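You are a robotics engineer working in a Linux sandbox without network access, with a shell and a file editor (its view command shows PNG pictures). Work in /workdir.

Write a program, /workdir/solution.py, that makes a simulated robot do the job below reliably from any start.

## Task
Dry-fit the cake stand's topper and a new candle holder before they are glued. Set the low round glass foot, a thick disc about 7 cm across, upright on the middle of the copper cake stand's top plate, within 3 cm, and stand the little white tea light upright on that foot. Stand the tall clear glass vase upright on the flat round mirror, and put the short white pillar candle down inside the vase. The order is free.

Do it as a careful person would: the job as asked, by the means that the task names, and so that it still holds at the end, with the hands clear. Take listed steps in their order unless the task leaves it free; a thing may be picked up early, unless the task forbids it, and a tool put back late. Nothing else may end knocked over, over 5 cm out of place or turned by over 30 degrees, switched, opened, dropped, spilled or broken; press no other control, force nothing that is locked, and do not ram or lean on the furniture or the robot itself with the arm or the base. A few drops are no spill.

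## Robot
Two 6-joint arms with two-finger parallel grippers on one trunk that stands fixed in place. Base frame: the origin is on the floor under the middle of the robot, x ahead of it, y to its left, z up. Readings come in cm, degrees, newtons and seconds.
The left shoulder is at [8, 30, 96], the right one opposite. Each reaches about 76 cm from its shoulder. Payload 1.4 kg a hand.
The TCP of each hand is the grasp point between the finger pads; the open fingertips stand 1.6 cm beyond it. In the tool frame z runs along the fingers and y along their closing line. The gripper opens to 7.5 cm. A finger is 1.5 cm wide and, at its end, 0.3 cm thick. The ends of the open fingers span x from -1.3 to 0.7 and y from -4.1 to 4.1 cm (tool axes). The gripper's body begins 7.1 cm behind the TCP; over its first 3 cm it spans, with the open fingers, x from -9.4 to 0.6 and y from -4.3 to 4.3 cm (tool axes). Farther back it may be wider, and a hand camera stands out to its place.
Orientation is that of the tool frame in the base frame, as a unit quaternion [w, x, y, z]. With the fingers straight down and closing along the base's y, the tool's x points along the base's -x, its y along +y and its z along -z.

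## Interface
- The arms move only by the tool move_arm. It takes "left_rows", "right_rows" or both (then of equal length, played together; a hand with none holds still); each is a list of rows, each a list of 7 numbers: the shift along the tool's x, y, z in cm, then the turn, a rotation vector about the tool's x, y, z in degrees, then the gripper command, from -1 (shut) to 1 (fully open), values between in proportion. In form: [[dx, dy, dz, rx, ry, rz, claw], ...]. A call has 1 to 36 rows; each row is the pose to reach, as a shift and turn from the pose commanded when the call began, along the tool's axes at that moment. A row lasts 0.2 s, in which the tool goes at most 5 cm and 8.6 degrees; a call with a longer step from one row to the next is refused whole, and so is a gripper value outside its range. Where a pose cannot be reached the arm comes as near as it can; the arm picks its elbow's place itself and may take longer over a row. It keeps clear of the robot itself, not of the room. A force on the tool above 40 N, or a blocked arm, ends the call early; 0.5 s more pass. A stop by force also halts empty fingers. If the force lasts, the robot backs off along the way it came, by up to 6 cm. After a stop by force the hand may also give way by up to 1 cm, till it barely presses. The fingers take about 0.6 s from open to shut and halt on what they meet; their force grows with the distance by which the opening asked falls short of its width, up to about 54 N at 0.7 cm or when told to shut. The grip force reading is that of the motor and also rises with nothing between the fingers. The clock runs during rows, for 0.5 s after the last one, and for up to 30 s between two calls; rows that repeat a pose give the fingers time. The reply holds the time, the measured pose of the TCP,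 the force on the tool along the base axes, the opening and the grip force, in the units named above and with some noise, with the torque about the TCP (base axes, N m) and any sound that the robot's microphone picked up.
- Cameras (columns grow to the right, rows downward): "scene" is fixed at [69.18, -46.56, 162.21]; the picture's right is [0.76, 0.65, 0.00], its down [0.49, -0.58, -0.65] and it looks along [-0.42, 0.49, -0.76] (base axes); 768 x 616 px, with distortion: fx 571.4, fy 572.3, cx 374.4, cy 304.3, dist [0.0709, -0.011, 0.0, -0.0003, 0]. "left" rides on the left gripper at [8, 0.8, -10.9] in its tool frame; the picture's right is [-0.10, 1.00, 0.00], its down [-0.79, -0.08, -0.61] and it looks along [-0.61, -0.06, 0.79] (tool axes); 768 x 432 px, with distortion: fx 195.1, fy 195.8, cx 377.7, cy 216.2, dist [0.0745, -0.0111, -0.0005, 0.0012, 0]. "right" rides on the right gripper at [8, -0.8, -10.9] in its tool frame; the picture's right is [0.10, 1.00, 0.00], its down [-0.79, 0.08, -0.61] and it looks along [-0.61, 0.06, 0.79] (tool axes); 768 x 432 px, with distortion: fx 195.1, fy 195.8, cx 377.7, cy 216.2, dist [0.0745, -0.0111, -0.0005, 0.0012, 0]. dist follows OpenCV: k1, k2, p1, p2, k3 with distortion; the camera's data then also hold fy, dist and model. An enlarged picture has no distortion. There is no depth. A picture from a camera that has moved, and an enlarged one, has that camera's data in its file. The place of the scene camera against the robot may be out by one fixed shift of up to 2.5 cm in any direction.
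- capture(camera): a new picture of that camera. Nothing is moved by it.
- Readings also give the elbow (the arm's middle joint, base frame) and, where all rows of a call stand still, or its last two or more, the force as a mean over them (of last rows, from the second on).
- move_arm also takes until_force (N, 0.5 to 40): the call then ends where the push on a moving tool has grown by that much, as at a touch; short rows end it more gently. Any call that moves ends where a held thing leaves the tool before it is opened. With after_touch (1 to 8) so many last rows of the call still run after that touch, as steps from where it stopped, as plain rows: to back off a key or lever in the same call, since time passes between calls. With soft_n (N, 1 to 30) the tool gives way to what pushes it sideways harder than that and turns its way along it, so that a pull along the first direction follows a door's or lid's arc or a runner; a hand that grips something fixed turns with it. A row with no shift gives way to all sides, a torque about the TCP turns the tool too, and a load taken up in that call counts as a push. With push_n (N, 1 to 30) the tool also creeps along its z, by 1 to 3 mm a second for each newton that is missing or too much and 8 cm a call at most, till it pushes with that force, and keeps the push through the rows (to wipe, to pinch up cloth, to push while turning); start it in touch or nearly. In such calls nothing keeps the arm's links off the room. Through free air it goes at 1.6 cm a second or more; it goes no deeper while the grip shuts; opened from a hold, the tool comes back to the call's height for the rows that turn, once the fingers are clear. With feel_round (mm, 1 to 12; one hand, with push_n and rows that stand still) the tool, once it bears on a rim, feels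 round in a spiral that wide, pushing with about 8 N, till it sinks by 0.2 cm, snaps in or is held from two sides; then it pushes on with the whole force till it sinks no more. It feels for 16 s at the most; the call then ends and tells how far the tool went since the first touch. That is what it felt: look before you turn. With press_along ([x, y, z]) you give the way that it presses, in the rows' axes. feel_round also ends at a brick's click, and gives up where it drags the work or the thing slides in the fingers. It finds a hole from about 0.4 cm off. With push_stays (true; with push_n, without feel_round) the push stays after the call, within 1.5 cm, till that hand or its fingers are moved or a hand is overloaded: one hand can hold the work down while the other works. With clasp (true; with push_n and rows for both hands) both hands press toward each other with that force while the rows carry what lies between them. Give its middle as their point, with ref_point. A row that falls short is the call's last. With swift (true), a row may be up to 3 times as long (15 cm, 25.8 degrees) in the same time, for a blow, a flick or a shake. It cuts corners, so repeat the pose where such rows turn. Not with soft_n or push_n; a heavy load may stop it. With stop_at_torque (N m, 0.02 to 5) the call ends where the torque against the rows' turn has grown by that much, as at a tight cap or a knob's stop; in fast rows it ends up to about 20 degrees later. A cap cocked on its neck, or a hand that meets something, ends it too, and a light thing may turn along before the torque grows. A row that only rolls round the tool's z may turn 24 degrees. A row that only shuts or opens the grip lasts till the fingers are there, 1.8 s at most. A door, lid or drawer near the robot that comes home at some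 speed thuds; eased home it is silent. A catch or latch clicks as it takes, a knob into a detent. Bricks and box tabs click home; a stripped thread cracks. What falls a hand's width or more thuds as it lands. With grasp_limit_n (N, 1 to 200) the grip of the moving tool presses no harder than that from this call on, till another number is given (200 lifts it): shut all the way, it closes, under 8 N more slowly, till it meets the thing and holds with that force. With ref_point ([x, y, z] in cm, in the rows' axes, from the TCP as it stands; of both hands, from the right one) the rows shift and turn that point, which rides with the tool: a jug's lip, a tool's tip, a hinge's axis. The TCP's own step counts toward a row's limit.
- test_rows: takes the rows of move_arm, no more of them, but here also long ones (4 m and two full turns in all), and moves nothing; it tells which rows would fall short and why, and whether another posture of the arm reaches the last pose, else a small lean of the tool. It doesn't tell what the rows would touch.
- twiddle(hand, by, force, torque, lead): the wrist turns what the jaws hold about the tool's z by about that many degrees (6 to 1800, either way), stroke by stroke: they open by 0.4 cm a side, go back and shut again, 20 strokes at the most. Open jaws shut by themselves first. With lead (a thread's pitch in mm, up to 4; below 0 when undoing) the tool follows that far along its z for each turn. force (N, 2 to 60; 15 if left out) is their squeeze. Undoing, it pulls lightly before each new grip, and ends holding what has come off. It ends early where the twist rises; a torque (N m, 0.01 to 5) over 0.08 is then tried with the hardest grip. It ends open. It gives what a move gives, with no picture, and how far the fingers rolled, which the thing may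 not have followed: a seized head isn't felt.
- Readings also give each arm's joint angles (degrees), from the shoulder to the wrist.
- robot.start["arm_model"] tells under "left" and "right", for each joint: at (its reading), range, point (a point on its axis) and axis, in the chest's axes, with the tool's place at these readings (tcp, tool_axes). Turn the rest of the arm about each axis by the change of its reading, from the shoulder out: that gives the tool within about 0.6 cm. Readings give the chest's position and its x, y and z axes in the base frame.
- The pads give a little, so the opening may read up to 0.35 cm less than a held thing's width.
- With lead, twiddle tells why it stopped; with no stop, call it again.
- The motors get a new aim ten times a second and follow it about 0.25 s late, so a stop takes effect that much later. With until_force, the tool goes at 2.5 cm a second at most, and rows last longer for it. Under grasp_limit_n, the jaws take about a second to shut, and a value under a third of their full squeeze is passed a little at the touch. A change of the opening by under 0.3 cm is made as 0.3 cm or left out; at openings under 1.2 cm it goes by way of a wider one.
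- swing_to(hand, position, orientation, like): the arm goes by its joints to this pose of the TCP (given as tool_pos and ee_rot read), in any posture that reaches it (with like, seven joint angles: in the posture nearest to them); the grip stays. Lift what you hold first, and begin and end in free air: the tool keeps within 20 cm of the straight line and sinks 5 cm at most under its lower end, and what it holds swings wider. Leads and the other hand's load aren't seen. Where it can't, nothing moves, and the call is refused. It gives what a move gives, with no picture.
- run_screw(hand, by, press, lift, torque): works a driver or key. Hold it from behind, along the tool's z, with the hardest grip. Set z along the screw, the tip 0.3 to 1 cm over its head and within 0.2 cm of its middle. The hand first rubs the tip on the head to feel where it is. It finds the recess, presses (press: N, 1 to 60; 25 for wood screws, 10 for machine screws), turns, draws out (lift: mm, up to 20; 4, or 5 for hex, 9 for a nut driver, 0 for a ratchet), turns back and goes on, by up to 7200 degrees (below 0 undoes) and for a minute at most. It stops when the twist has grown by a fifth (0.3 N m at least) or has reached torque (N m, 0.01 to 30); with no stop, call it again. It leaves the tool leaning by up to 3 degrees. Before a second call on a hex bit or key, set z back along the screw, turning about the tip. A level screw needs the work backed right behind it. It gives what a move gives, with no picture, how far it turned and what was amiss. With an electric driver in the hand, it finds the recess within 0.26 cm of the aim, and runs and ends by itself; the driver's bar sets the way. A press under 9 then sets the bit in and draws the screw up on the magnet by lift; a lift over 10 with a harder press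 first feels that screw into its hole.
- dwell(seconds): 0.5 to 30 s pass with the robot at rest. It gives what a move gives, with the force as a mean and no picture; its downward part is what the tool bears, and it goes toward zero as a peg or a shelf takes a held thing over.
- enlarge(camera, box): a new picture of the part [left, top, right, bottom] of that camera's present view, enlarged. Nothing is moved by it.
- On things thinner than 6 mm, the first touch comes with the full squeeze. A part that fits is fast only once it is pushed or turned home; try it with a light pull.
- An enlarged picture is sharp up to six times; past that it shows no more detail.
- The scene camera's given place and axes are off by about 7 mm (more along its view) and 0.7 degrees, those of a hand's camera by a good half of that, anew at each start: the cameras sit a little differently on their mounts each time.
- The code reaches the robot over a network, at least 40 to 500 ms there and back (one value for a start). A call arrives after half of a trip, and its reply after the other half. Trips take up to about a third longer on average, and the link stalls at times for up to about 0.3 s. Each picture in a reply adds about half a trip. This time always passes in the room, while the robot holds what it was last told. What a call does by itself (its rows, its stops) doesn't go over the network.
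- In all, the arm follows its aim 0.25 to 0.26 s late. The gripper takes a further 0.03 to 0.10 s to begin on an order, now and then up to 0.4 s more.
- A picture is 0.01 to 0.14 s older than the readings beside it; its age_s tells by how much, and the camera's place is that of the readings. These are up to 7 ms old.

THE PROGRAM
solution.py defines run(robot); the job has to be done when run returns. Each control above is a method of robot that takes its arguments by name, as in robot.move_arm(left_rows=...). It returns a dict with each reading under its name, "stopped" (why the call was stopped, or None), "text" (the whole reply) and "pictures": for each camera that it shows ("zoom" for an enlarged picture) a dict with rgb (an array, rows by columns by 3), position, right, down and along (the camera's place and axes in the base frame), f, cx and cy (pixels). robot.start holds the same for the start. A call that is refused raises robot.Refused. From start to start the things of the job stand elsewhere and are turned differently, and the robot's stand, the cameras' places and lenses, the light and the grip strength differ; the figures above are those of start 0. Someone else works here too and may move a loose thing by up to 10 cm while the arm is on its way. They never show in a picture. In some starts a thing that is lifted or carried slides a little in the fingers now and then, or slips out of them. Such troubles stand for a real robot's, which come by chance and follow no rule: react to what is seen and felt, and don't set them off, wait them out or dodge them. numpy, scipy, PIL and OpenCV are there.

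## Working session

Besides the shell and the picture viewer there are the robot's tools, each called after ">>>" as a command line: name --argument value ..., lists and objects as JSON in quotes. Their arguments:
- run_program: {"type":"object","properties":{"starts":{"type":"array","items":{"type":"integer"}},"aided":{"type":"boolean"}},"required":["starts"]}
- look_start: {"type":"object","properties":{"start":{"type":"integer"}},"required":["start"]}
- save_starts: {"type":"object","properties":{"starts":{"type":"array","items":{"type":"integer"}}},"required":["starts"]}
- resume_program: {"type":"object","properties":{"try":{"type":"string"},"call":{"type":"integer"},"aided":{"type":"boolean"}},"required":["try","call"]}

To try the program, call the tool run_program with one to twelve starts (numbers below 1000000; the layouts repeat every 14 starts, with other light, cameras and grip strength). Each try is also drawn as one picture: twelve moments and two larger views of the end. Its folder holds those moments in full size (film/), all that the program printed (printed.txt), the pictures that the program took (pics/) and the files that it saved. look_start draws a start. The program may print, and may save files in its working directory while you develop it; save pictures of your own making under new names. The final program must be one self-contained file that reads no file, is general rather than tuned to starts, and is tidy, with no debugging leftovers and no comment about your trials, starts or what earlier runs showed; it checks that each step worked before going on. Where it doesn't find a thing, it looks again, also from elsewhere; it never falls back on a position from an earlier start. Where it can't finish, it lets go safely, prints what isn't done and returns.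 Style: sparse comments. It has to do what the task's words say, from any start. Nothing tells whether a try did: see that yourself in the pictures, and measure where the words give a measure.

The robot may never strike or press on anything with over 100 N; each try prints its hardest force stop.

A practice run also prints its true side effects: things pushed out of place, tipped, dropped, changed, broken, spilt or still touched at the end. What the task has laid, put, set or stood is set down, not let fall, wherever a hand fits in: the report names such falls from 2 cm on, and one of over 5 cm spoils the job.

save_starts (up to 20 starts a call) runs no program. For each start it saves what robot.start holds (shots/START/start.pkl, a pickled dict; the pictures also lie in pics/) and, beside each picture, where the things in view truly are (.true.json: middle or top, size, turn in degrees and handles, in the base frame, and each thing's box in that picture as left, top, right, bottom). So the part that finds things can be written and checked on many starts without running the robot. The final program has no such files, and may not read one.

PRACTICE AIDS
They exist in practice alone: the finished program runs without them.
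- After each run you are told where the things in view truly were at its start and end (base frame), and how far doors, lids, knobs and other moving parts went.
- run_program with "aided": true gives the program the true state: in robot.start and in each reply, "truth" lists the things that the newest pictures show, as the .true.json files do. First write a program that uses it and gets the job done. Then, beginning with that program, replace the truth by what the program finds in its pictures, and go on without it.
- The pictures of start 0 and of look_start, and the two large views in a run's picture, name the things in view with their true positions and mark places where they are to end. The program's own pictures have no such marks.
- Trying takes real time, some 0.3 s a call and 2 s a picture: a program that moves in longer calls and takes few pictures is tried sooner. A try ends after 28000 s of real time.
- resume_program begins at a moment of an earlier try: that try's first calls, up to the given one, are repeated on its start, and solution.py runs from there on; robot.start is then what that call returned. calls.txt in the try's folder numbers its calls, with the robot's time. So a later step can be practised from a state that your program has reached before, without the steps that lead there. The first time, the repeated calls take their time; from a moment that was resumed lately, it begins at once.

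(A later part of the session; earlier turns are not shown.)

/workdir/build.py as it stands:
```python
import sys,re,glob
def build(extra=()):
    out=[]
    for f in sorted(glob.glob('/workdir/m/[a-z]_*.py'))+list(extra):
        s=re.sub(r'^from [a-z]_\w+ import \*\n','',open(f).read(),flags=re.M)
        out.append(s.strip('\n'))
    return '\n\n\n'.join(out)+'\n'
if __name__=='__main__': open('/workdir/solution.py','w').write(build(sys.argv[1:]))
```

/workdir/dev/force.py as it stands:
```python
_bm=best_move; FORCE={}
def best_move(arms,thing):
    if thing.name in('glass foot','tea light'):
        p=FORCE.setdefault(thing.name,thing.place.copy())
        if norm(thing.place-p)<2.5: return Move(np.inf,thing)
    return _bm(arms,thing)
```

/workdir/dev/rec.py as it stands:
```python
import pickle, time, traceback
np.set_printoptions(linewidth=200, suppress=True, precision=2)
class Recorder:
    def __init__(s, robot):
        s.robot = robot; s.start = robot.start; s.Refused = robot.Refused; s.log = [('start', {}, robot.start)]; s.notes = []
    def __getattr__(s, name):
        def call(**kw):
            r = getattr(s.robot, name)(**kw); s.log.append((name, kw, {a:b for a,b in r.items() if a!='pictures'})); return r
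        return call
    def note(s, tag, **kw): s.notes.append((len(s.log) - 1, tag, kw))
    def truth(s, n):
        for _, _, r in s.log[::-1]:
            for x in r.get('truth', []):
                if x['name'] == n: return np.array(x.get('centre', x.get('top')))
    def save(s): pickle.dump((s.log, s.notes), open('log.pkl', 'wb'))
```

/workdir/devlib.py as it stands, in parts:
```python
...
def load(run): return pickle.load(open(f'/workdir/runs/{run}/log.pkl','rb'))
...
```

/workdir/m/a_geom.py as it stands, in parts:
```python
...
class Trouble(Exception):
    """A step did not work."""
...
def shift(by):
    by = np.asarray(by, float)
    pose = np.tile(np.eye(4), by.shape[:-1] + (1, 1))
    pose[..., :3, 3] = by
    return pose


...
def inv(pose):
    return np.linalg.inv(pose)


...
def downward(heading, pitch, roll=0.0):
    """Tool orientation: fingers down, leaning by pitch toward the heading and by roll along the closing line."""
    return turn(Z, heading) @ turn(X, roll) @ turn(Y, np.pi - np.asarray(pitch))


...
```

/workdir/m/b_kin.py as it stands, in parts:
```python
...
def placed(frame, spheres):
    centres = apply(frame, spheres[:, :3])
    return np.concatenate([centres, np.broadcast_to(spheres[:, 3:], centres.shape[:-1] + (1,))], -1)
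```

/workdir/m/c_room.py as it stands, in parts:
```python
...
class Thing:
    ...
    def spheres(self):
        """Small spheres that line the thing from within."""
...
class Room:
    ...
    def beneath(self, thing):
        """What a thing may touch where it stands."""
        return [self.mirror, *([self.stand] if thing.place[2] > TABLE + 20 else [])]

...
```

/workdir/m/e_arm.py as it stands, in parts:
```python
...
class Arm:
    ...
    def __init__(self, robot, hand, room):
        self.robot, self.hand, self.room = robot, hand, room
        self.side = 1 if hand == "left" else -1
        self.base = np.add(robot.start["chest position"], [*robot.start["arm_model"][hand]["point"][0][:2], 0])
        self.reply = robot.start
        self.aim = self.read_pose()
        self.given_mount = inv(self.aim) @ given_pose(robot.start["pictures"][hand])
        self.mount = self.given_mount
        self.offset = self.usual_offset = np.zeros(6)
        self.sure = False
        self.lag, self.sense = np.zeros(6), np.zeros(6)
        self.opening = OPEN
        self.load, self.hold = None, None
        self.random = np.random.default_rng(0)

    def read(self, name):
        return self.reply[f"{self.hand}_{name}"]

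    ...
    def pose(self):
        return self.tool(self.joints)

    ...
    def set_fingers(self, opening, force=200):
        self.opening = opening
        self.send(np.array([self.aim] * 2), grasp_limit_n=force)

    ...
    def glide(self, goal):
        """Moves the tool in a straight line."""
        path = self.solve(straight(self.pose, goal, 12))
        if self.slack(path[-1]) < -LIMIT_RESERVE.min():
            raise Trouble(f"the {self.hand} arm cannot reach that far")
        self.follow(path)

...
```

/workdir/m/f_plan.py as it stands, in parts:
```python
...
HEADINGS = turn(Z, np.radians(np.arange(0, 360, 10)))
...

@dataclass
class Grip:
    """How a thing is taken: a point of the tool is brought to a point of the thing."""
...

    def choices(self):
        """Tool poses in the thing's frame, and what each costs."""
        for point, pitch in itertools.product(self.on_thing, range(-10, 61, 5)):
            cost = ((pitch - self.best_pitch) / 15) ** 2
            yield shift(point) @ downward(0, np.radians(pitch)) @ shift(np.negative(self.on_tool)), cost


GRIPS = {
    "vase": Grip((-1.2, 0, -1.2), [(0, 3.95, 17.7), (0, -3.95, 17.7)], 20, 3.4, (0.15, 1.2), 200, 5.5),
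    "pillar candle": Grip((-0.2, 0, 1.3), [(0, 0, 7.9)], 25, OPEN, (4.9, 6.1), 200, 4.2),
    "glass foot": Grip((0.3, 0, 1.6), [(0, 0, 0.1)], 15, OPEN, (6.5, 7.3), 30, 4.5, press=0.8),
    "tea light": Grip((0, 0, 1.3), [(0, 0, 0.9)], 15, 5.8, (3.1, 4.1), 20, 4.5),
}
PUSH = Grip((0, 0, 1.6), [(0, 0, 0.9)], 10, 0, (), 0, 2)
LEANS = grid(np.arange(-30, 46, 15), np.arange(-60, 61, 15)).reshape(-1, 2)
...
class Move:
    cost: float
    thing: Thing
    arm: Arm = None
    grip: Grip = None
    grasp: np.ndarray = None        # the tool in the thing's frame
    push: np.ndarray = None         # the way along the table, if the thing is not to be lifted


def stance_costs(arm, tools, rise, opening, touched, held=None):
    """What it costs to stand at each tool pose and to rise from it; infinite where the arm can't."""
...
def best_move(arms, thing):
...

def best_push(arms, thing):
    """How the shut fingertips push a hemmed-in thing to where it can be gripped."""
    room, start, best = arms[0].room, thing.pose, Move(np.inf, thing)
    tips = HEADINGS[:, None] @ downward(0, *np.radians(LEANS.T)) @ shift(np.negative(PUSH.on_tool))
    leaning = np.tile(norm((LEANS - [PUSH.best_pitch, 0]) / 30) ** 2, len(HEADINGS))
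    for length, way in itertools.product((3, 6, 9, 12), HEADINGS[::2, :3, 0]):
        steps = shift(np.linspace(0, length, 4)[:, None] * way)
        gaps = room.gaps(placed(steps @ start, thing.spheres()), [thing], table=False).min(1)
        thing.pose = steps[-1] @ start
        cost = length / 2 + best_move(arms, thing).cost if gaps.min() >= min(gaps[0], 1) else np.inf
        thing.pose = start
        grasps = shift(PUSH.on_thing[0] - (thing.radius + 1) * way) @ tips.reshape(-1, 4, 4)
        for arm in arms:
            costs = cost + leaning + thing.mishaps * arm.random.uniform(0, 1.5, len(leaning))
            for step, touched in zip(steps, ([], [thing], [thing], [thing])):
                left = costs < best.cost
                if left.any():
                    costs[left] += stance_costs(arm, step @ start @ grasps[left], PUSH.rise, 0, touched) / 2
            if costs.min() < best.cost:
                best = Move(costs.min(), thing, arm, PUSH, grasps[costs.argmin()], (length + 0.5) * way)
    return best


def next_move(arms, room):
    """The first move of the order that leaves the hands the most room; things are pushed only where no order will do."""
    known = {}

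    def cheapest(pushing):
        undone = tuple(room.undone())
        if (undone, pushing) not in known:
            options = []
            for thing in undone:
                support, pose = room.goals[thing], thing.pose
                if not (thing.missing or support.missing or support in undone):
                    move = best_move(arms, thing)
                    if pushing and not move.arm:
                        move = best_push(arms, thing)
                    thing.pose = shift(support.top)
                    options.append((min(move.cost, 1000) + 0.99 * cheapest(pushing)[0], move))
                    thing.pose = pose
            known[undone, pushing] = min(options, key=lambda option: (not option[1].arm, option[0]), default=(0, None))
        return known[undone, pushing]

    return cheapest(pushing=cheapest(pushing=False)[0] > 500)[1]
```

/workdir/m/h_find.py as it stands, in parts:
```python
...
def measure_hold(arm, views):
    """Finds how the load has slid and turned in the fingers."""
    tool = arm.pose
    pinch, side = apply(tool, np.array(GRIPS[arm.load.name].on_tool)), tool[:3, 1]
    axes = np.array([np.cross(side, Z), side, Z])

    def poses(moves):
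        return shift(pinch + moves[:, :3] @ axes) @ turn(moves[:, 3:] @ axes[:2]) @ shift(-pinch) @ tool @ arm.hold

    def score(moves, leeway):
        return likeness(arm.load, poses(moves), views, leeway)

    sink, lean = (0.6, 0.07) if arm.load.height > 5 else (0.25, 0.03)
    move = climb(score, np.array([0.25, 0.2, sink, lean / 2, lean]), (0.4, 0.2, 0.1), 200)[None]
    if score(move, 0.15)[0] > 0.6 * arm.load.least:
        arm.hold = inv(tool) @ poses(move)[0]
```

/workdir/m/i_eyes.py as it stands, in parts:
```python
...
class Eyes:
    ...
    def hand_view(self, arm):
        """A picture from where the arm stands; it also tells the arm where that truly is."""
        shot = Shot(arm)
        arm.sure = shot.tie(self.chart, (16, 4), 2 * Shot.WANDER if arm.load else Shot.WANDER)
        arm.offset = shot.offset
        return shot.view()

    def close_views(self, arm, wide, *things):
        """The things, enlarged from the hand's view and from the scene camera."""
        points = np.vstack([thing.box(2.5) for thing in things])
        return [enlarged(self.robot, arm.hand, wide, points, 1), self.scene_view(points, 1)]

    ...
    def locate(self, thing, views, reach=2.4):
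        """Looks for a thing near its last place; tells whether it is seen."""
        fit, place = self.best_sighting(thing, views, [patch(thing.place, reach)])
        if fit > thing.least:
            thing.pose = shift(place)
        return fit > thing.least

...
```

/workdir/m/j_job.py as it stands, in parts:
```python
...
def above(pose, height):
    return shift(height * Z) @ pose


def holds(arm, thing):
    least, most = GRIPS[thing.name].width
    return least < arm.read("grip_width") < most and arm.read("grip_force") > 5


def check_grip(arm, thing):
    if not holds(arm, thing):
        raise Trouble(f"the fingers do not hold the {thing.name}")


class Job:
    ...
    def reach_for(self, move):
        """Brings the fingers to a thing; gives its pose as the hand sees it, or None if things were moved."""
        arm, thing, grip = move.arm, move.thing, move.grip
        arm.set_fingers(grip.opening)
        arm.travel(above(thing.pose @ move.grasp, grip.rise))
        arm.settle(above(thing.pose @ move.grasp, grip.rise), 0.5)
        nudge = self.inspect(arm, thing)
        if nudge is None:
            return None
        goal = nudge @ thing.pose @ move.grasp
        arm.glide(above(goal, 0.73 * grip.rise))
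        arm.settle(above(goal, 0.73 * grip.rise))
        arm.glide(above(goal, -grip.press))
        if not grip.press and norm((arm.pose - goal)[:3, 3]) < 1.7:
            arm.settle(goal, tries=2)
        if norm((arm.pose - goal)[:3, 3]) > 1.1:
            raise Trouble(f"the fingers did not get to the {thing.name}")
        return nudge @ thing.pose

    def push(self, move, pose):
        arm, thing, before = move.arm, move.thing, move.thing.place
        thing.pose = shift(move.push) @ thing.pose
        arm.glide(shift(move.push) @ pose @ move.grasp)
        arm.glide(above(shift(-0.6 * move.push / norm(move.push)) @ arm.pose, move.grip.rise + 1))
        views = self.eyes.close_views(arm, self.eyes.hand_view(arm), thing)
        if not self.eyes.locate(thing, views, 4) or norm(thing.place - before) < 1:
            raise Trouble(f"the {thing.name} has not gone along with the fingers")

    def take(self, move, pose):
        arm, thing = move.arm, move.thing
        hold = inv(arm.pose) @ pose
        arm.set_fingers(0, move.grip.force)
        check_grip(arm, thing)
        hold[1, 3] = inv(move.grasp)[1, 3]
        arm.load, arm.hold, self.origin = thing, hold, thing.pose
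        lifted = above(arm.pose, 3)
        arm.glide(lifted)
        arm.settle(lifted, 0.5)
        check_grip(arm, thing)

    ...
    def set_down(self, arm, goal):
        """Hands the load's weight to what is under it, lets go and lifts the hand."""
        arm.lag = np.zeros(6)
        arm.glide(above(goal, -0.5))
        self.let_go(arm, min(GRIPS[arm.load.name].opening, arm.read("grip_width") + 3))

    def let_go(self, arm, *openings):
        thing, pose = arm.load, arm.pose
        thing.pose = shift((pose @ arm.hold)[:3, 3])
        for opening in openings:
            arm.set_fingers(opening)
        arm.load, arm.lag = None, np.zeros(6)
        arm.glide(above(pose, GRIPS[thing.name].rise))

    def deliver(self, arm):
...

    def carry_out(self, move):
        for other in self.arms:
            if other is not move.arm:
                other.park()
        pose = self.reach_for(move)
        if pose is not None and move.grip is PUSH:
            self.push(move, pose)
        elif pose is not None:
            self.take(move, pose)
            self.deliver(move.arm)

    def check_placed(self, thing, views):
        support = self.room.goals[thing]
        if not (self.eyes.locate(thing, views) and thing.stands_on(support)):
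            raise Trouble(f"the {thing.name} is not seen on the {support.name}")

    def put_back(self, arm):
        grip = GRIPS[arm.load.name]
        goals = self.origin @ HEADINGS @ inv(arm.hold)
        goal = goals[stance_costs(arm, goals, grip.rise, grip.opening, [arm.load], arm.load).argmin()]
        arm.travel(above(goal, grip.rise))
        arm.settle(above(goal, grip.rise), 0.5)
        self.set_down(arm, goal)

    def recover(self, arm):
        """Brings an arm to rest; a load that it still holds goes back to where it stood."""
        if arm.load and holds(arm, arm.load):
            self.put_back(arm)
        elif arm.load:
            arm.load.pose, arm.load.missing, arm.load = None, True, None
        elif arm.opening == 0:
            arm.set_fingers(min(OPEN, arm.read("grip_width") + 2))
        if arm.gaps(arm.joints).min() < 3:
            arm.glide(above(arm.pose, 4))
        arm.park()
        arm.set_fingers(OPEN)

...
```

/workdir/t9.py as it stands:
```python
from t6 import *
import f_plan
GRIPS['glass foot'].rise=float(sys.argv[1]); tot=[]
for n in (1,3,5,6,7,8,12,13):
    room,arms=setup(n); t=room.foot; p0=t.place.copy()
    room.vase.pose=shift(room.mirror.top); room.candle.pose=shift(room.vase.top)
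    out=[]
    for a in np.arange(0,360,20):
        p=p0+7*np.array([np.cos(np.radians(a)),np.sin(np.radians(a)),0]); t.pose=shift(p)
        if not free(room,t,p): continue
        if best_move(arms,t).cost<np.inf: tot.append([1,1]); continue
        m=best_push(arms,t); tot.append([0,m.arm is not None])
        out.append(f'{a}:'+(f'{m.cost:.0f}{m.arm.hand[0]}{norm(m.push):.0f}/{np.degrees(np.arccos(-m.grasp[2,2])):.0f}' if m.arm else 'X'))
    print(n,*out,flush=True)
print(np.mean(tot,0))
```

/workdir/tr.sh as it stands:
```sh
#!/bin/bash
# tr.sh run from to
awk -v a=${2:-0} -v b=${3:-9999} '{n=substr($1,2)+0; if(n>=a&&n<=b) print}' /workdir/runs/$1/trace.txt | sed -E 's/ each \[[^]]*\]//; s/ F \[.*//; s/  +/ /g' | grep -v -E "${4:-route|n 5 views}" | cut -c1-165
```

```bash
cd /workdir && python3 - <<'E'
def sub(f,a,b,n=1):
    s=open(f).read(); assert s.count(a)==n,(f,a,s.count(a)); open(f,'w').write(s.replace(a,b))
f='m/f_plan.py'
s=open(f).read()
a,b=s.index('PUSH = Grip'),s.index('@dataclass\nclass Move')
s=s[:a]+'''# Slimmer grips that will do for a short way just over the table.
PINCHES = {
    "glass foot": Grip((0, 0, 1.6), [(x, 0, 1.75) for x in (0, -0.8, 0.8)], 10, 5.2, (3.3, 4.6), 12, 1.8, press=0.5),
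    "tea light": Grip((0, 0, 1.3), [(0, 0, 0.9)], 15, 5.3, (3.1, 4.1), 15, 3),
}


'''+s[b:]
s=s.replace('push: np.ndarray = None         # the way along the table, if the thing is not to be lifted','aside: np.ndarray = None        # the way, if the thing is only to be shifted on the table')
a,b=s.index('    def choices(self)'),s.index('GRIPS = {')
s=s[:a]+'''    def choices(self, pitches=range(-10, 61, 5), rolls=(0,)):
        """Tool poses in the thing's frame, and what each costs."""
        for point, pitch, roll in itertools.product(self.on_thing, pitches, rolls):
            cost = ((pitch - self.best_pitch) / 15) ** 2 + (roll / 3) ** 2 + 4 * point[0] ** 2
            yield shift(point) @ downward(0, *np.radians([pitch, roll])) @ shift(np.negative(self.on_tool)), cost


'''+s[b:]
a,b=s.index('def best_push'),s.index('def next_move')
s=s[:a]+'''def best_shift(arms, thing):
    """How to pinch a hemmed-in thing and shift it to where it can be gripped properly."""
    room, start, grip, best = arms[0].room, thing.pose, PINCHES[thing.name], Move(np.inf, thing)
    grasps, leaning = zip(*grip.choices(range(-30, 56, 5), (0, -5, 5)))
    grasps, leaning = (HEADINGS[:, None] @ grasps).reshape(-1, 4, 4), np.tile(leaning, len(HEADINGS)) / 2
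    touched = [thing, *room.beneath(thing)]
    firsts = [leaning + thing.mishaps * arm.random.uniform(0, 1.5, len(grasps))
              + stance_costs(arm, start @ grasps, grip.rise, grip.opening, touched) for arm in arms]
    for length, way in itertools.product((3, 6, 9, 12), HEADINGS[::2, :3, 0]):
        steps = shift(np.linspace(0, length, 4)[:, None] * way) @ start
        gaps = room.gaps(placed(steps, thing.spheres()), [thing], table=False).min(1)
        thing.pose = steps[-1]
        onward = length / 2 + best_move(arms, thing).cost if gaps.min() >= min(gaps[0], 1) else np.inf
        thing.pose = start
        for arm, first in zip(arms, firsts):
            costs = first + onward
            for step in steps[1:]:
                left = costs < best.cost
                if left.any():
                    costs[left] += stance_costs(arm, step @ grasps[left], grip.rise, grip.opening, touched) / 3
            if costs.min() < best.cost:
                best = Move(costs.min(), thing, arm, grip, grasps[costs.argmin()], length * way)
    return best


'''+s[b:]
s=s.replace('best_push','best_shift').replace('pushing','shifting').replace('things are pushed only','things are shifted only')
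s=s.replace('if shifting and not move.arm:','if shifting and not move.arm and thing.name in PINCHES:')
open(f,'w').write(s)

f='m/j_job.py'
s=open(f).read()
a,b=s.index('    def push(self'),s.index('    def take(self')
s=s[:a]+s[b:]
s=s.replace('''    def carry_out(self, move):
''','''    def shift_aside(self, arm, way):
        thing, goal = arm.load, shift(way) @ self.origin @ inv(arm.hold)
        arm.glide(above(goal, arm.grip.rise))
        check_grip(arm, thing)
        self.set_down(arm, goal)
        thing.pose[2, 3] = self.origin[2, 3]
        if not self.eyes.locate(thing, self.eyes.close_views(arm, self.eyes.hand_view(arm), thing)):
            raise Trouble(f"the {thing.name} is not seen where it was put")

    def carry_out(self, move):
''')
a,b=s.index('        if pose is not None and move.grip is PUSH'),s.index('    def check_placed(')
s=s[:a]+'''        if pose is not None:
            self.take(move, pose)
            if move.aside is None:
                self.deliver(move.arm)
            else:
                self.shift_aside(move.arm, move.aside)

'''+s[b:]
s=s.replace('''def holds(arm, thing):
    least, most = GRIPS[thing.name].width''','''def holds(arm):
    least, most = arm.grip.width''').replace('if not holds(arm, thing):','if not holds(arm):').replace('holds(arm, arm.load)','holds(arm)')
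s=s.replace('        arm.set_fingers(grip.opening)\n        arm.travel','        arm.grip = grip\n        arm.set_fingers(grip.opening)\n        arm.travel')
s=s.replace('lifted = above(arm.pose, 3)','lifted = above(arm.pose, min(3, arm.grip.rise))').replace('move.grip.force','arm.grip.force')
s=s.replace('GRIPS[arm.load.name].opening','arm.grip.opening').replace('GRIPS[thing.name].rise','arm.grip.rise').replace('grip = GRIPS[arm.load.name]','grip = arm.grip')
open(f,'w').write(s)
sub('m/h_find.py','GRIPS[arm.load.name].on_tool','arm.grip.on_tool')
sub('m/e_arm.py','self.load, self.hold = None, None','self.grip = self.load = self.hold = None')
s=open('dev/trace.py').read().replace('r.push','r.aside'); open('dev/trace.py','w').write(s)
E
grep -n GRIPS m/*.py; sed -i 's/^GRIPS.*; tot=\[\]/tot=[]/; s/best_push/best_shift/; s/m\.push/m.aside/; s/for n in (1,3,5,6,7,8,12,13)/for n in map(int,sys.argv[2:])/; s/t=room.foot;/t=getattr(room,sys.argv[1]);/; s/^    out=\[\]/    out=[]\n    if t is room.light: room.foot.pose=shift(room.stand.top)/' t9.py; (time python3 t9.py foot 1 3 5 6 7) > o1 2>&1 & (python3 t9.py foot 8 12 13;python3 t9.py light 0 1 3 12) > o2 2>&1; wait; cat o1 o2
```

```text
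m/f_plan.py:27:GRIPS = {
m/f_plan.py:77:    costs = stance_costs(arm, tools, rise, GRIPS[thing.name].opening, touched, thing)
m/f_plan.py:82:    grip, best = GRIPS[thing.name], Move(np.inf, thing)
1 100:22l3/10 120:X 140:X 160:X 180:32r9/50 200:16r6/45
3 80:21l3/10 100:X 120:X 140:X 160:X 180:X
5 0:34l12/35 20:35l3/35 40:36l9/35 60:28l3/30 80:24l3/21 100:X 120:X 140:X 160:X 180:X 200:27r6/45 320:20r9/45 340:32r9/50
6 60:17l3/15 80:26l12/5 100:X 120:X 140:X 160:31r9/50 200:18l3/0
7 0:X 20:X 40:X 60:32l9/30 80:31l6/30 100:X 120:X 140:X 160:X 180:X 200:20l6/21 340:24l9/45
[0.51 0.73]

real	1m5.971s
user	1m5.242s
sys	0m0.424s
8 0:X 40:39l9/35 80:37l3/35 100:29l12/30 120:X 140:X 160:X 180:X 200:31r9/50 320:31l12/35 340:X
12 80:22l9/5 100:35l9/0 120:X 140:X 160:29r9/50
13 0:33l12/35 20:33l3/35 40:35l3/30 60:27l3/30 80:24l3/21 100:X 120:X 140:X 160:X 180:X 200:24r6/45 220:18r3/40 320:20r3/45 340:31l12/35
[0.42 0.75]
0 40:20l9/30 60:19l9/30 80:19l9/30
1 40:26r3/11 60:24l12/30 80:24l9/30 100:22l9/30
3 40:18r9/40 60:17l9/30 80:16r9/40
12 40:20l3/5 60:24l9/30 80:19l9/30 100:17r9/40
[0.73 1.  ]
```

```bash
cd /workdir && python3 build.py dev/force.py dev/rec.py dev/trace.py && python3 -c "import solution"
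```

```text
(no output)
```

>>> run_program --starts '[8,7]' --aided true

```text
start 8: the program ran to its end; ended at 587 s after 395 calls; force stops 0; side effects: cake stand is still touched; vase foot is still touched; picture: runs/027_start8/film.png
truly, at the start (base frame, cm): glass foot middle [59.9, 12.1, 77.2], turned 42.0 degrees; cake stand's top plate top [41.9, 16.8, 97.6], turned -45.0 degrees; tea light middle [32.4, -6.6, 77.8], turned 97.0 degrees; glass foot's top top [59.9, 12.1, 78.5], turned 42.0 degrees; glass vase middle [62.6, -26.2, 85.0], turned -97.0 degrees; round mirror top [46.0, -10.6, 76.3], turned -45.0 degrees; short pillar candle middle [62.2, -1.4, 80.7], turned -45.0 degrees; cake stand middle [41.9, 16.6, 87.5], turned -45.0 degrees; loaded glue stick middle [50.2, 32.2, 77.6], slid to 0.0 (shut 0.0, open 9.6); round mirror middle [46.0, -10.6, 76.1], turned -45.0 degrees; glue gun middle [58.7, 35.7, 77.3], turned -9.0 degrees; glue gun trigger middle [56.8, 35.2, 77.3], turned to -0.0 degrees (shut 0.0, open 17.0); bead trim middle [45.4, 3.5, 77.2]; wire stand middle [62.9, 32.2, 77.4], turned to -0.0 degrees (shut 0.0, open 75.0); short candle holder middle [68.0, 24.4, 85.8], turned -25.0 degrees; tall candle holder middle [68.6, 33.4, 87.8], turned -5.0 degrees
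truly, at the end (base frame, cm): glass foot middle [67.0, 12.5, 77.2], turned 51.0 degrees; cake stand's top plate top [41.9, 16.8, 97.6], turned -45.0 degrees; tea light middle [32.4, -6.6, 77.8], turned 97.0 degrees; glass foot's top top [67.0, 12.5, 78.5], turned 51.0 degrees; glass vase middle [45.7, -10.6, 85.3], turned -67.0 degrees; round mirror top [46.0, -10.6, 76.3], turned -45.0 degrees; short pillar candle middle [45.5, -10.3, 81.9], turned -84.0 degrees; ribbon spool middle [74.1, 17.6, 78.9], turned -45.0 degrees; short candle holder middle [68.0, 24.4, 85.8], turned -25.0 degrees; gem middle [73.6, 0.9, 76.7], turned -122.0 degrees; gem middle [70.2, -2.4, 76.7], turned -123.0 degrees; glue stick cup middle [83.4, 6.4, 79.0], turned -45.0 degrees; gem middle [77.3, -2.1, 76.7], turned -80.0 degrees; gem tray middle [75.3, -3.9, 76.6], turned -45.0 degrees; tall candle holder middle [68.6, 33.4, 87.8], turned -5.0 degrees; glue gun middle [58.7, 35.7, 77.3], turned -9.0 degrees
truly, parts that move: loaded glue stick slides from 0 (shut) to 96 (open) mm: 0 at the start, 0 to 0 on the way, 0 at the end; glue gun trigger turns from 0 (shut) to 17 (open) degrees: -0 at the start, -0 to -0 on the way, -0 at the end; wire stand turns from 0 (shut) to 75 (open) degrees: -0 at the start, -0 to -0 on the way, -0 at the end; glue gun switch slides from 0 (shut) to 6 (open) mm: 6 at the start, 6 to 6 on the way, 6 at the end
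the fingers do not hold the glass foot
the fingers do not hold the glass foot
the fingers do not hold the glass foot
the fingers do not hold the glass foot
the left arm cannot reach that far
the left arm cannot reach that far
the left arm cannot reach that far
the left arm cannot reach that far
the left arm cannot reach that far
not done: the glass foot is not seen on the cake stand
not done: the tea light is not seen on the glass foot

start 7: the program ran to its end; ended at 733 s after 625 calls; force stops 0; side effects: none; picture: runs/027_start7/film.png
truly, at the start (base frame, cm): glass foot middle [63.4, 19.2, 77.2], turned 71.0 degrees; cake stand's top plate top [45.4, 27.4, 97.6], turned -45.0 degrees; tea light middle [32.7, -1.6, 77.8], turned 7.0 degrees; glass foot's top top [63.4, 19.2, 78.5], turned 71.0 degrees; glass vase middle [52.9, -18.8, 85.0], turned 28.0 degrees; round mirror top [49.5, 0.0, 76.3], turned -45.0 degrees; short pillar candle middle [69.9, 0.4, 80.7], turned -138.0 degrees; cake stand middle [45.5, 27.2, 87.5], turned -45.0 degrees; loaded glue stick middle [53.8, 42.8, 77.6], slid to 0.0 (shut 0.0, open 9.6); glue gun middle [62.3, 46.3, 77.3], turned -9.0 degrees; glue gun trigger middle [60.3, 45.8, 77.3], turned to -0.0 degrees (shut 0.0, open 17.0); wire stand middle [66.4, 42.8, 77.4], turned to -0.0 degrees (shut 0.0, open 75.0); bead trim middle [48.9, 14.1, 77.2]; round mirror middle [49.5, 0.0, 76.1], turned -45.0 degrees; tall candle holder middle [72.1, 44.0, 87.8], turned -5.0 degrees; short candle holder middle [71.5, 35.0, 85.8], turned -25.0 degrees
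truly, at the end (base frame, cm): glass foot middle [45.6, 27.6, 98.9], turned 76.0 degrees; cake stand's top plate top [45.4, 27.4, 97.6], turned -45.0 degrees; tea light middle [45.7, 28.0, 101.9], turned 55.0 degrees; glass foot's top top [45.6, 27.6, 100.1], turned 76.0 degrees; glass vase middle [49.9, -0.7, 85.3], turned 53.0 degrees; short pillar candle middle [49.9, -1.0, 81.9], turned -113.0 degrees; cake stand middle [45.5, 27.2, 87.5], turned -45.0 degrees; loaded glue stick middle [53.8, 42.8, 77.6], slid to 0.0 (shut 0.0, open 9.6)
truly, parts that move: loaded glue stick slides from 0 (shut) to 96 (open) mm: 0 at the start, 0 to 0 on the way, 0 at the end; glue gun trigger turns from 0 (shut) to 17 (open) degrees: -0 at the start, -0 to -0 on the way, -0 at the end; wire stand turns from 0 (shut) to 75 (open) degrees: -0 at the start, -0 to -0 on the way, -0 at the end; glue gun switch slides from 0 (shut) to 6 (open) mm: 6 at the start, 6 to 6 on the way, 6 at the end
the left arm was stopped
the fingers do not hold the glass foot
the left arm was stopped
the left arm was stopped
```

```bash
cd /workdir && ./tr.sh 027_start8 80 9999 'n 5 views|n 15|tie|views 9|views 1|aim' | grep -A14 SLIDE | grep -v -E 'route right|fingers \(7.5' | cut -c1-150 | head -90
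```

```text
[155] MOVE glass foot left cost 23.2 pitch 20 head -70 SLIDE [1.5 2.6 0. ] lean 21
[156] fingers (5.2,) 5.2 0.1 moved [-0.04 -0.04 0.07] 
[156] route left gaps 3.9 0.8 0.8
[158] settle err [0.2 0.06 0.31] rot 0.6
[162] sight glass foot n 16 views 2 fit 0.48 [59.56 12.8 76. ] true [59.9 12.1 75.98] 0
[163] glide err [ 0.55 -0.16 0.99] z 80.6
[166] settle err [-0.03 0.04 0.17] rot 0.2
[167] glide err [ 0.06 -0.01 0.86] z 78.7
[168] fingers (0, 12) 0.0 0.5 moved [ 0.13 -0.12 0.34] 
[168] TROUBLE the fingers do not hold the glass foot | None 254.4 ('glass foot', [62.0, 12.1, 77.2], 0)
[170] fingers (2.0,) 2.0 0.2 moved [-0. 0.01 -0.02] 
[171] glide err [-0.15 0.24 -0.07] z 83.9
[171] route left gaps 3.4 3.1 11.2
--
[230] MOVE glass foot left cost 24.4 pitch 25 head -70 SLIDE [-1.5 2.6 0. ] lean 25
[231] fingers (5.2,) 5.2 0.1 moved [-0.09 -0.03 -0.03] 
[231] route left gaps 11.2 0.9 0.9
[232] settle err [0.01 0.09 0.22] rot 0.2
[236] sight glass foot n 16 views 2 fit 0.46 [61.67 12.72 76. ] true [62. 12.1 75.98] 0
[237] glide err [-0.1 0.05 -0.26] z 80.5
[240] settle err [0.06 0.02 0.28] rot 0.2
[241] glide err [ 0.22 -0.03 0.9 ] z 78.7
[242] fingers (0, 12) 0.0 0.0 moved [ 0.28 -0.1 0.46] 
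[242] TROUBLE the fingers do not hold the glass foot | None 364.3 ('glass foot', [63.3, 11.7, 77.2], 0)
[244] fingers (2.0,) 2.0 0.0 moved [ 0.36 -0.02 0.03] 
[245] glide err [ 0. 0.11 -0.36] z 84.1
[245] route left gaps 1.3 1.3 11.2
--
[304] MOVE glass foot left cost 28.0 pitch 35 head 30 SLIDE [-4.6 -3.86 0. ] lean 35
[305] fingers (5.2,) 5.15 0.2 moved [-0.06 -0.06 -0.04] 
[305] route left gaps 11.2 1.1 1.1
[306] settle err [-0.06 -0.07 -0.07] rot 0.4
[310] sight glass foot n 16 views 2 fit 0.41 [62.83 12.34 76. ] true [63.3 11.6 75.98] 0
[311] glide err [-0.08 -0.03 0.08] z 80.4
[311] settle err [-0.08 -0.03 0.08] rot 0.5
[312] glide err [ 0.03 -0.13 0.62] z 78.6
[313] fingers (0, 12) 0.08 0.1 moved [ 0.11 -0.01 -0.26] 
[313] TROUBLE the fingers do not hold the glass foot | None 468.6 ('glass foot', [65.1, 12.4, 77.2], 0)
[315] fingers (2.08,) 2.08 0.0 moved [-0.02 0.07 -0.14] 
[316] glide err [ 0.06 0.16 -0.32] z 82.8
[316] route left gaps 2.0 2.0 11.2
--
[375] MOVE glass foot left cost 33.3 pitch 30 head -60 SLIDE [-2.82 1.03 0. ] lean 30
[376] fingers (5.2,) 5.2 0.1 moved [-0.18 -0.03 -0.05] 
[376] route left gaps 11.2 0.8 0.8
[379] settle err [-0.25 0.14 -0.09] rot 0.5
[383] sight glass foot n 16 views 2 fit 0.42 [64.75 13.04 76. ] true [65.1 12.4 75.98] 0
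[384] glide err [ 0.31 -0.13 1. ] z 80.4
[387] settle err [-0.25 0.04 -0.7 ] rot 0.4
[388] glide err [ 0.31 -0.12 0.81] z 78.6
[389] fingers (0, 12) 0.0 42.6 moved [0.28 0.04 0.39] 
[389] TROUBLE the fingers do not hold the glass foot | None 580.1 ('glass foot', [66.9, 12.5, 77.2], 0)
[391] fingers (2.0,) 2.0 0.0 moved [-0.11 0.07 -0.04] 
[391] TROUBLE the left arm cannot reach that far | None 582.6 ('glass foot', [67.0, 12.5, 77.2], 0)
[392] TROUBLE the left arm cannot reach that far | None 583.7 ('glass foot', [67.0, 12.5, 77.2], 0)
```

```bash
cd /workdir && ./tr.sh 027_start7 80 9999 'n 5 views|n 15|tie|views 9|views 1|aim|route|settle' | grep -A10 SLIDE | grep -v -E 'fingers \(7.5' | cut -c1-170 | head -70; grep TROUBLE runs/027_start7/trace.txt
```

```text
[80] MOVE glass foot left cost 9.8 pitch 30 head 30 SLIDE [-4.5 -7.79 0. ] lean 30
[81] fingers (5.2,) 5.18 0.0 moved [-0.13 -0.05 -0.06] 
[86] sight glass foot n 16 views 2 fit 0.41 [63.48 19.93 76. ] true [63.4 19.2 75.98] 0
[94] glide err [0.15 0.04 0.26] z 80.4
[98] glide err [ 0.01 -0.05 0.83] z 78.6
[99] fingers (0, 12) 4.12 13.7 moved [0.1 0. 0.28] 
[100] TROUBLE the left arm was stopped | stopped in row 5 (left hand): the held thing left the tool; the commanded pose is now the measured one 111.2 ('glass foot', 
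[102] glide err [-0.09 -0.05 0.21] z 84.2
[161] MOVE glass foot left cost 10.6 pitch 30 head 30 SLIDE [-3. -5.2 0. ] lean 30
[162] fingers (5.2,) 5.2 0.0 moved [-0.04 -0.03 -0.04] 
[167] sight glass foot n 16 views 2 fit 0.42 [64.02 20.1 76. ] true [64. 19.4 75.98] 0
[175] glide err [-0.31 -0.02 -0.82] z 80.4
[179] glide err [ 0.27 -0.08 0.8 ] z 78.6
[180] fingers (0, 12) 0.0 23.2 moved [-0.12 -0.06 -0.29] 
[180] TROUBLE the fingers do not hold the glass foot | None 207.5 ('glass foot', [65.7, 20.0, 77.2], 0)
[182] fingers (2.0,) 2.0 0.0 moved [ 0.03 -0.04 0.06] 
[183] glide err [ 0.34 -0.16 0.45] z 83.2
[242] MOVE glass foot left cost 15.8 pitch 35 head 30 SLIDE [-4.5 -7.79 0. ] lean 35
[243] fingers (5.2,) 5.2 0.1 moved [-0.05 -0.01 -0.04] 
[248] sight glass foot n 16 views 2 fit 0.44 [65.79 20.8 76. ] true [65.7 20. 75.98] 0
[256] glide err [-0.16 -0.09 -0.29] z 80.4
[258] glide err [ 0.25 -0.03 0.83] z 78.6
[259] TROUBLE the left arm was stopped | stopped in row 1 (left hand): the held thing left the tool; the commanded pose is now the measured one 303.2 ('glass foot', 
[261] fingers (2.96,) 3.0 0.0 moved [-0.14 0.06 0.02] 
[262] glide err [0.19 0.05 0.27] z 84.1
[321] MOVE glass foot left cost 20.8 pitch 35 head 20 SLIDE [ -6. -10.39 0. ] lean 35
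[322] fingers (5.2,) 5.24 0.1 moved [-0.09 -0.06 -0.04] 
[327] sight glass foot n 16 views 2 fit 0.41 [67.4 21.1 76. ] true [67.3 20.3 75.98] 0
[335] glide err [-0.35 -0. -0.93] z 80.4
[339] glide err [ 0.32 -0.01 0.85] z 78.6
[340] fingers (0, 12) 4.22 9.1 moved [0.28 0.08 0.36] 
[341] glide err [0.1 0.04 0.74] z 81.6
[344] glide err [-0.16 0.04 -0.42] z 81.2
[345] glide err [-0.09 -0.04 0.8 ] z 78.9
[346] fingers (5.2,) 5.23 0.1 moved [0.02 0.11 0.11] 
[347] glide err [-0.08 0.06 -0.52] z 81.5
[100] TROUBLE the left arm was stopped | stopped in row 5 (left hand): the held thing left the tool; the commanded pose is now the measured one 111.2 ('glass foot', [64.0, 19.4, 77.2], 0)
[180] TROUBLE the fingers do not hold the glass foot | None 207.5 ('glass foot', [65.7, 20.0, 77.2], 0)
[259] TROUBLE the left arm was stopped | stopped in row 1 (left hand): the held thing left the tool; the commanded pose is now the measured one 303.2 ('glass foot', [67.2, 20.4, 77.2], 0)
[523] TROUBLE the left arm was stopped | stopped in row 8 (left hand): the held thing left the tool; the commanded pose is now the measured one 620.5 ('pillar candle', [68.7, 3.0, 80.7], 0)
```

```bash
cd /workdir && ls -la . m dev runs | head -120 && wc -l m/*.py && cat build.py
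```

```text
.:
total 204
drwxr-xr-x 11 agent agent  4096 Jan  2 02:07 .
drwxr-xr-x 22 root  root   4096 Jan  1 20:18 ..
-rw-r--r--  1 agent agent   352 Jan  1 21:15 build.py
drwxr-xr-x  2 agent agent  4096 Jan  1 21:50 cache
drwxr-xr-x  2 agent agent  4096 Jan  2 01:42 dev
-rw-r--r--  1 agent agent  5504 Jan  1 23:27 devlib.py
drwxr-xr-x  2 agent agent  4096 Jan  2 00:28 m
-rw-r--r--  1 agent agent  1594 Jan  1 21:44 mkcache.py
-rw-r--r--  1 agent agent   636 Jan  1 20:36 mont.py
-rw-r--r--  1 agent agent   433 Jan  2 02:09 o1
-rw-r--r--  1 agent agent   470 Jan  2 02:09 o2
drwxr-xr-x  2 agent agent  4096 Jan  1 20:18 pics
-rw-r--r--  1 agent agent   740 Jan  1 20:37 reach.py
-rw-r--r--  1 agent agent  4425 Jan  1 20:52 reg0.py
drwxr-xr-x 57 agent agent  4096 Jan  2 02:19 runs
drwxr-xr-x 21 agent agent  4096 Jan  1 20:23 shots
-rw-r--r--  1 agent agent 65411 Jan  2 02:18 solution.py
drwxr-xr-x  2 agent agent  4096 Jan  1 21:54 src
drwxr-xr-x  3 agent agent  4096 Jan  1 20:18 start0
-rw-r--r--  1 agent agent  1533 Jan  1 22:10 t.py
-rw-r--r--  1 agent agent  1367 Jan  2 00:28 t10.py
-rw-r--r--  1 agent agent  2039 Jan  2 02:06 t11.py
-rw-r--r--  1 agent agent   779 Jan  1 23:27 t2.py
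-rw-r--r--  1 agent agent   510 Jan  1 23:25 t3.py
-rw-r--r--  1 agent agent   783 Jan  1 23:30 t4.py
-rw-r--r--  1 agent agent   755 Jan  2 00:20 t5.py
-rw-r--r--  1 agent agent  1247 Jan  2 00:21 t6.py
-rw-r--r--  1 agent agent  1408 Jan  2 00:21 t7.py
-rw-r--r--  1 agent agent   757 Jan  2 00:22 t8.py
-rw-r--r--  1 agent agent   784 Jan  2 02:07 t9.py
-rw-r--r--  1 agent agent   611 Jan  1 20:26 tab.py
-rw-r--r--  1 agent agent  2070 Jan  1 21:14 tplan.py
-rwxr-xr-x  1 agent agent   241 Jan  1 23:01 tr.sh
drwxr-xr-x  2 agent agent  4096 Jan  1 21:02 v

dev:
total 44
drwxr-xr-x  2 agent agent 4096 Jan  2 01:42 .
drwxr-xr-x 11 agent agent 4096 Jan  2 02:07 ..
-rw-r--r--  1 agent agent  246 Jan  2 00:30 force.py
-rw-r--r--  1 agent agent 1038 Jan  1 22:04 raw.py
-rw-r--r--  1 agent agent  784 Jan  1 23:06 rec.py
-rw-r--r--  1 agent agent 6202 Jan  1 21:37 s1.py
-rw-r--r--  1 agent agent  598 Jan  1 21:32 s2.py
-rw-r--r--  1 agent agent  682 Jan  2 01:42 s3.py
-rw-r--r--  1 agent agent 4503 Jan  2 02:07 trace.py

m:
total 84
drwxr-xr-x  2 agent agent 4096 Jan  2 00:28 .
drwxr-xr-x 11 agent agent 4096 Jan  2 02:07 ..
-rw-r--r--  1 agent agent 1911 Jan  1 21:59 a_geom.py
-rw-r--r--  1 agent agent 3137 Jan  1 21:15 b_kin.py
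-rw-r--r--  1 agent agent 5368 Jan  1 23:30 c_room.py
-rw-r--r--  1 agent agent 7851 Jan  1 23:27 d_view.py
-rw-r--r--  1 agent agent 8855 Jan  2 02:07 e_arm.py
-rw-r--r--  1 agent agent 6999 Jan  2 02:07 f_plan.py
-rw-r--r--  1 agent agent 6093 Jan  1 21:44 g_calib.py
-rw-r--r--  1 agent agent 4017 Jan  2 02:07 h_find.py
-rw-r--r--  1 agent agent 6067 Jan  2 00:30 i_eyes.py
-rw-r--r--  1 agent agent 9765 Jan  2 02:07 j_job.py

runs:
total 228
drwxr-xr-x 57 agent agent 4096 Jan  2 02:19 .
drwxr-xr-x 11 agent agent 4096 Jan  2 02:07 ..
drwxr-xr-x  4 agent agent 4096 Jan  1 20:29 002_start0
drwxr-xr-x  4 agent agent 4096 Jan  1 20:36 003_start0
drwxr-xr-x  4 agent agent 4096 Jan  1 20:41 004_start4
drwxr-xr-x  4 agent agent 4096 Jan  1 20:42 005_start4
drwxr-xr-x  4 agent agent 4096 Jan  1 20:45 006_start4
drwxr-xr-x  4 agent agent 4096 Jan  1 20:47 007_start2
drwxr-xr-x  4 agent agent 4096 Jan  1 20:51 008_start2
drwxr-xr-x  4 agent agent 4096 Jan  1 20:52 008_start8
drwxr-xr-x  4 agent agent 4096 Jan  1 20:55 009_start11
drwxr-xr-x  4 agent agent 4096 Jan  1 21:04 010_start0
drwxr-xr-x  4 agent agent 4096 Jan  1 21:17 011_start2
drwxr-xr-x  4 agent agent 4096 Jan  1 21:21 012_start0
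drwxr-xr-x  4 agent agent 4096 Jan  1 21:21 012_start1
drwxr-xr-x  4 agent agent 4096 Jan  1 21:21 012_start3
drwxr-xr-x  4 agent agent 4096 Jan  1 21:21 012_start4
drwxr-xr-x  4 agent agent 4096 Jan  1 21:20 012_start5
drwxr-xr-x  4 agent agent 4096 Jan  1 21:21 012_start6
drwxr-xr-x  4 agent agent 4096 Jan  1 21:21 012_start7
drwxr-xr-x  4 agent agent 4096 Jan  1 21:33 013_start5
drwxr-xr-x  4 agent agent 4096 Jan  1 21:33 013_start7
drwxr-xr-x  4 agent agent 4096 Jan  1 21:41 014_start10
drwxr-xr-x  4 agent agent 4096 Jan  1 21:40 014_start11
drwxr-xr-x  4 agent agent 4096 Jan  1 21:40 014_start12
drwxr-xr-x  4 agent agent 4096 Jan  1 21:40 014_start13
drwxr-xr-x  4 agent agent 4096 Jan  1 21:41 014_start2
drwxr-xr-x  4 agent agent 4096 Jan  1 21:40 014_start8
drwxr-xr-x  4 agent agent 4096 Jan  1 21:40 014_start9
drwxr-xr-x  4 agent agent 4096 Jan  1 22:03 015_start2
drwxr-xr-x  4 agent agent 4096 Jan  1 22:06 016_start2
drwxr-xr-x  4 agent agent 4096 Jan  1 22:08 017_start2
drwxr-xr-x  4 agent agent 4096 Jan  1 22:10 018_start2
drwxr-xr-x  4 agent agent 4096 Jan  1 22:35 019_start11
drwxr-xr-x  4 agent agent 4096 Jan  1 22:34 019_start2
drwxr-xr-x  3 agent agent 4096 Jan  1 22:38 020_start2
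drwxr-xr-x  4 agent agent 4096 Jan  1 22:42 021_start11
drwxr-xr-x  4 agent agent 4096 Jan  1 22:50 022_start0
drwxr-xr-x  4 agent agent 4096 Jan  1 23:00 022_start11
drwxr-xr-x  4 agent agent 4096 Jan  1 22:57 022_start2
drwxr-xr-x  4 agent agent 4096 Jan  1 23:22 023_start0
drwxr-xr-x  4 agent agent 4096 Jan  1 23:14 023_start1
drwxr-xr-x  4 agent agent 4096 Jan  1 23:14 023_start3
drwxr-xr-x  4 agent agent 4096 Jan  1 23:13 023_start4
drwxr-xr-x  4 agent agent 4096 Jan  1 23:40 024_start10
drwxr-xr-x  4 agent agent 4096 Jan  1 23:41 024_start12
drwxr-xr-x  4 agent agent 4096 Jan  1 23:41 024_start13
drwxr-xr-x  4 agent agent 4096 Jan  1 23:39 024_start5
drwxr-xr-x  4 agent agent 4096 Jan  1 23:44 024_start6
drwxr-xr-x  4 agent agent 4096 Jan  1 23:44 024_start7
drwxr-xr-x  4 agent agent 4096 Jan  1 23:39 024_start8
drwxr-xr-x  4 agent agent 4096 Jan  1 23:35 024_start9
drwxr-xr-x  4 agent agent 4096 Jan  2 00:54 025_start8
drwxr-xr-x  4 agent agent 4096 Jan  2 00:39 025_start9
   68 m/a_geom.py
   64 m/b_kin.py
  110 m/c_room.py
  145 m/d_view.py
  180 m/e_arm.py
  140 m/f_plan.py
  126 m/g_calib.py
   75 m/h_find.py
  119 m/i_eyes.py
  243 m/j_job.py
 1270 total
import sys,re,glob
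def build(extra=()):
    out=[]
    for f in sorted(glob.glob('/workdir/m/[a-z]_*.py'))+list(extra):
        s=re.sub(r'^from [a-z]_\w+ import \*\n','',open(f).read(),flags=re.M)
        out.append(s.strip('\n'))
    return '\n\n\n'.join(out)+'\n'
if __name__=='__main__': open('/workdir/solution.py','w').write(build(sys.argv[1:]))
```

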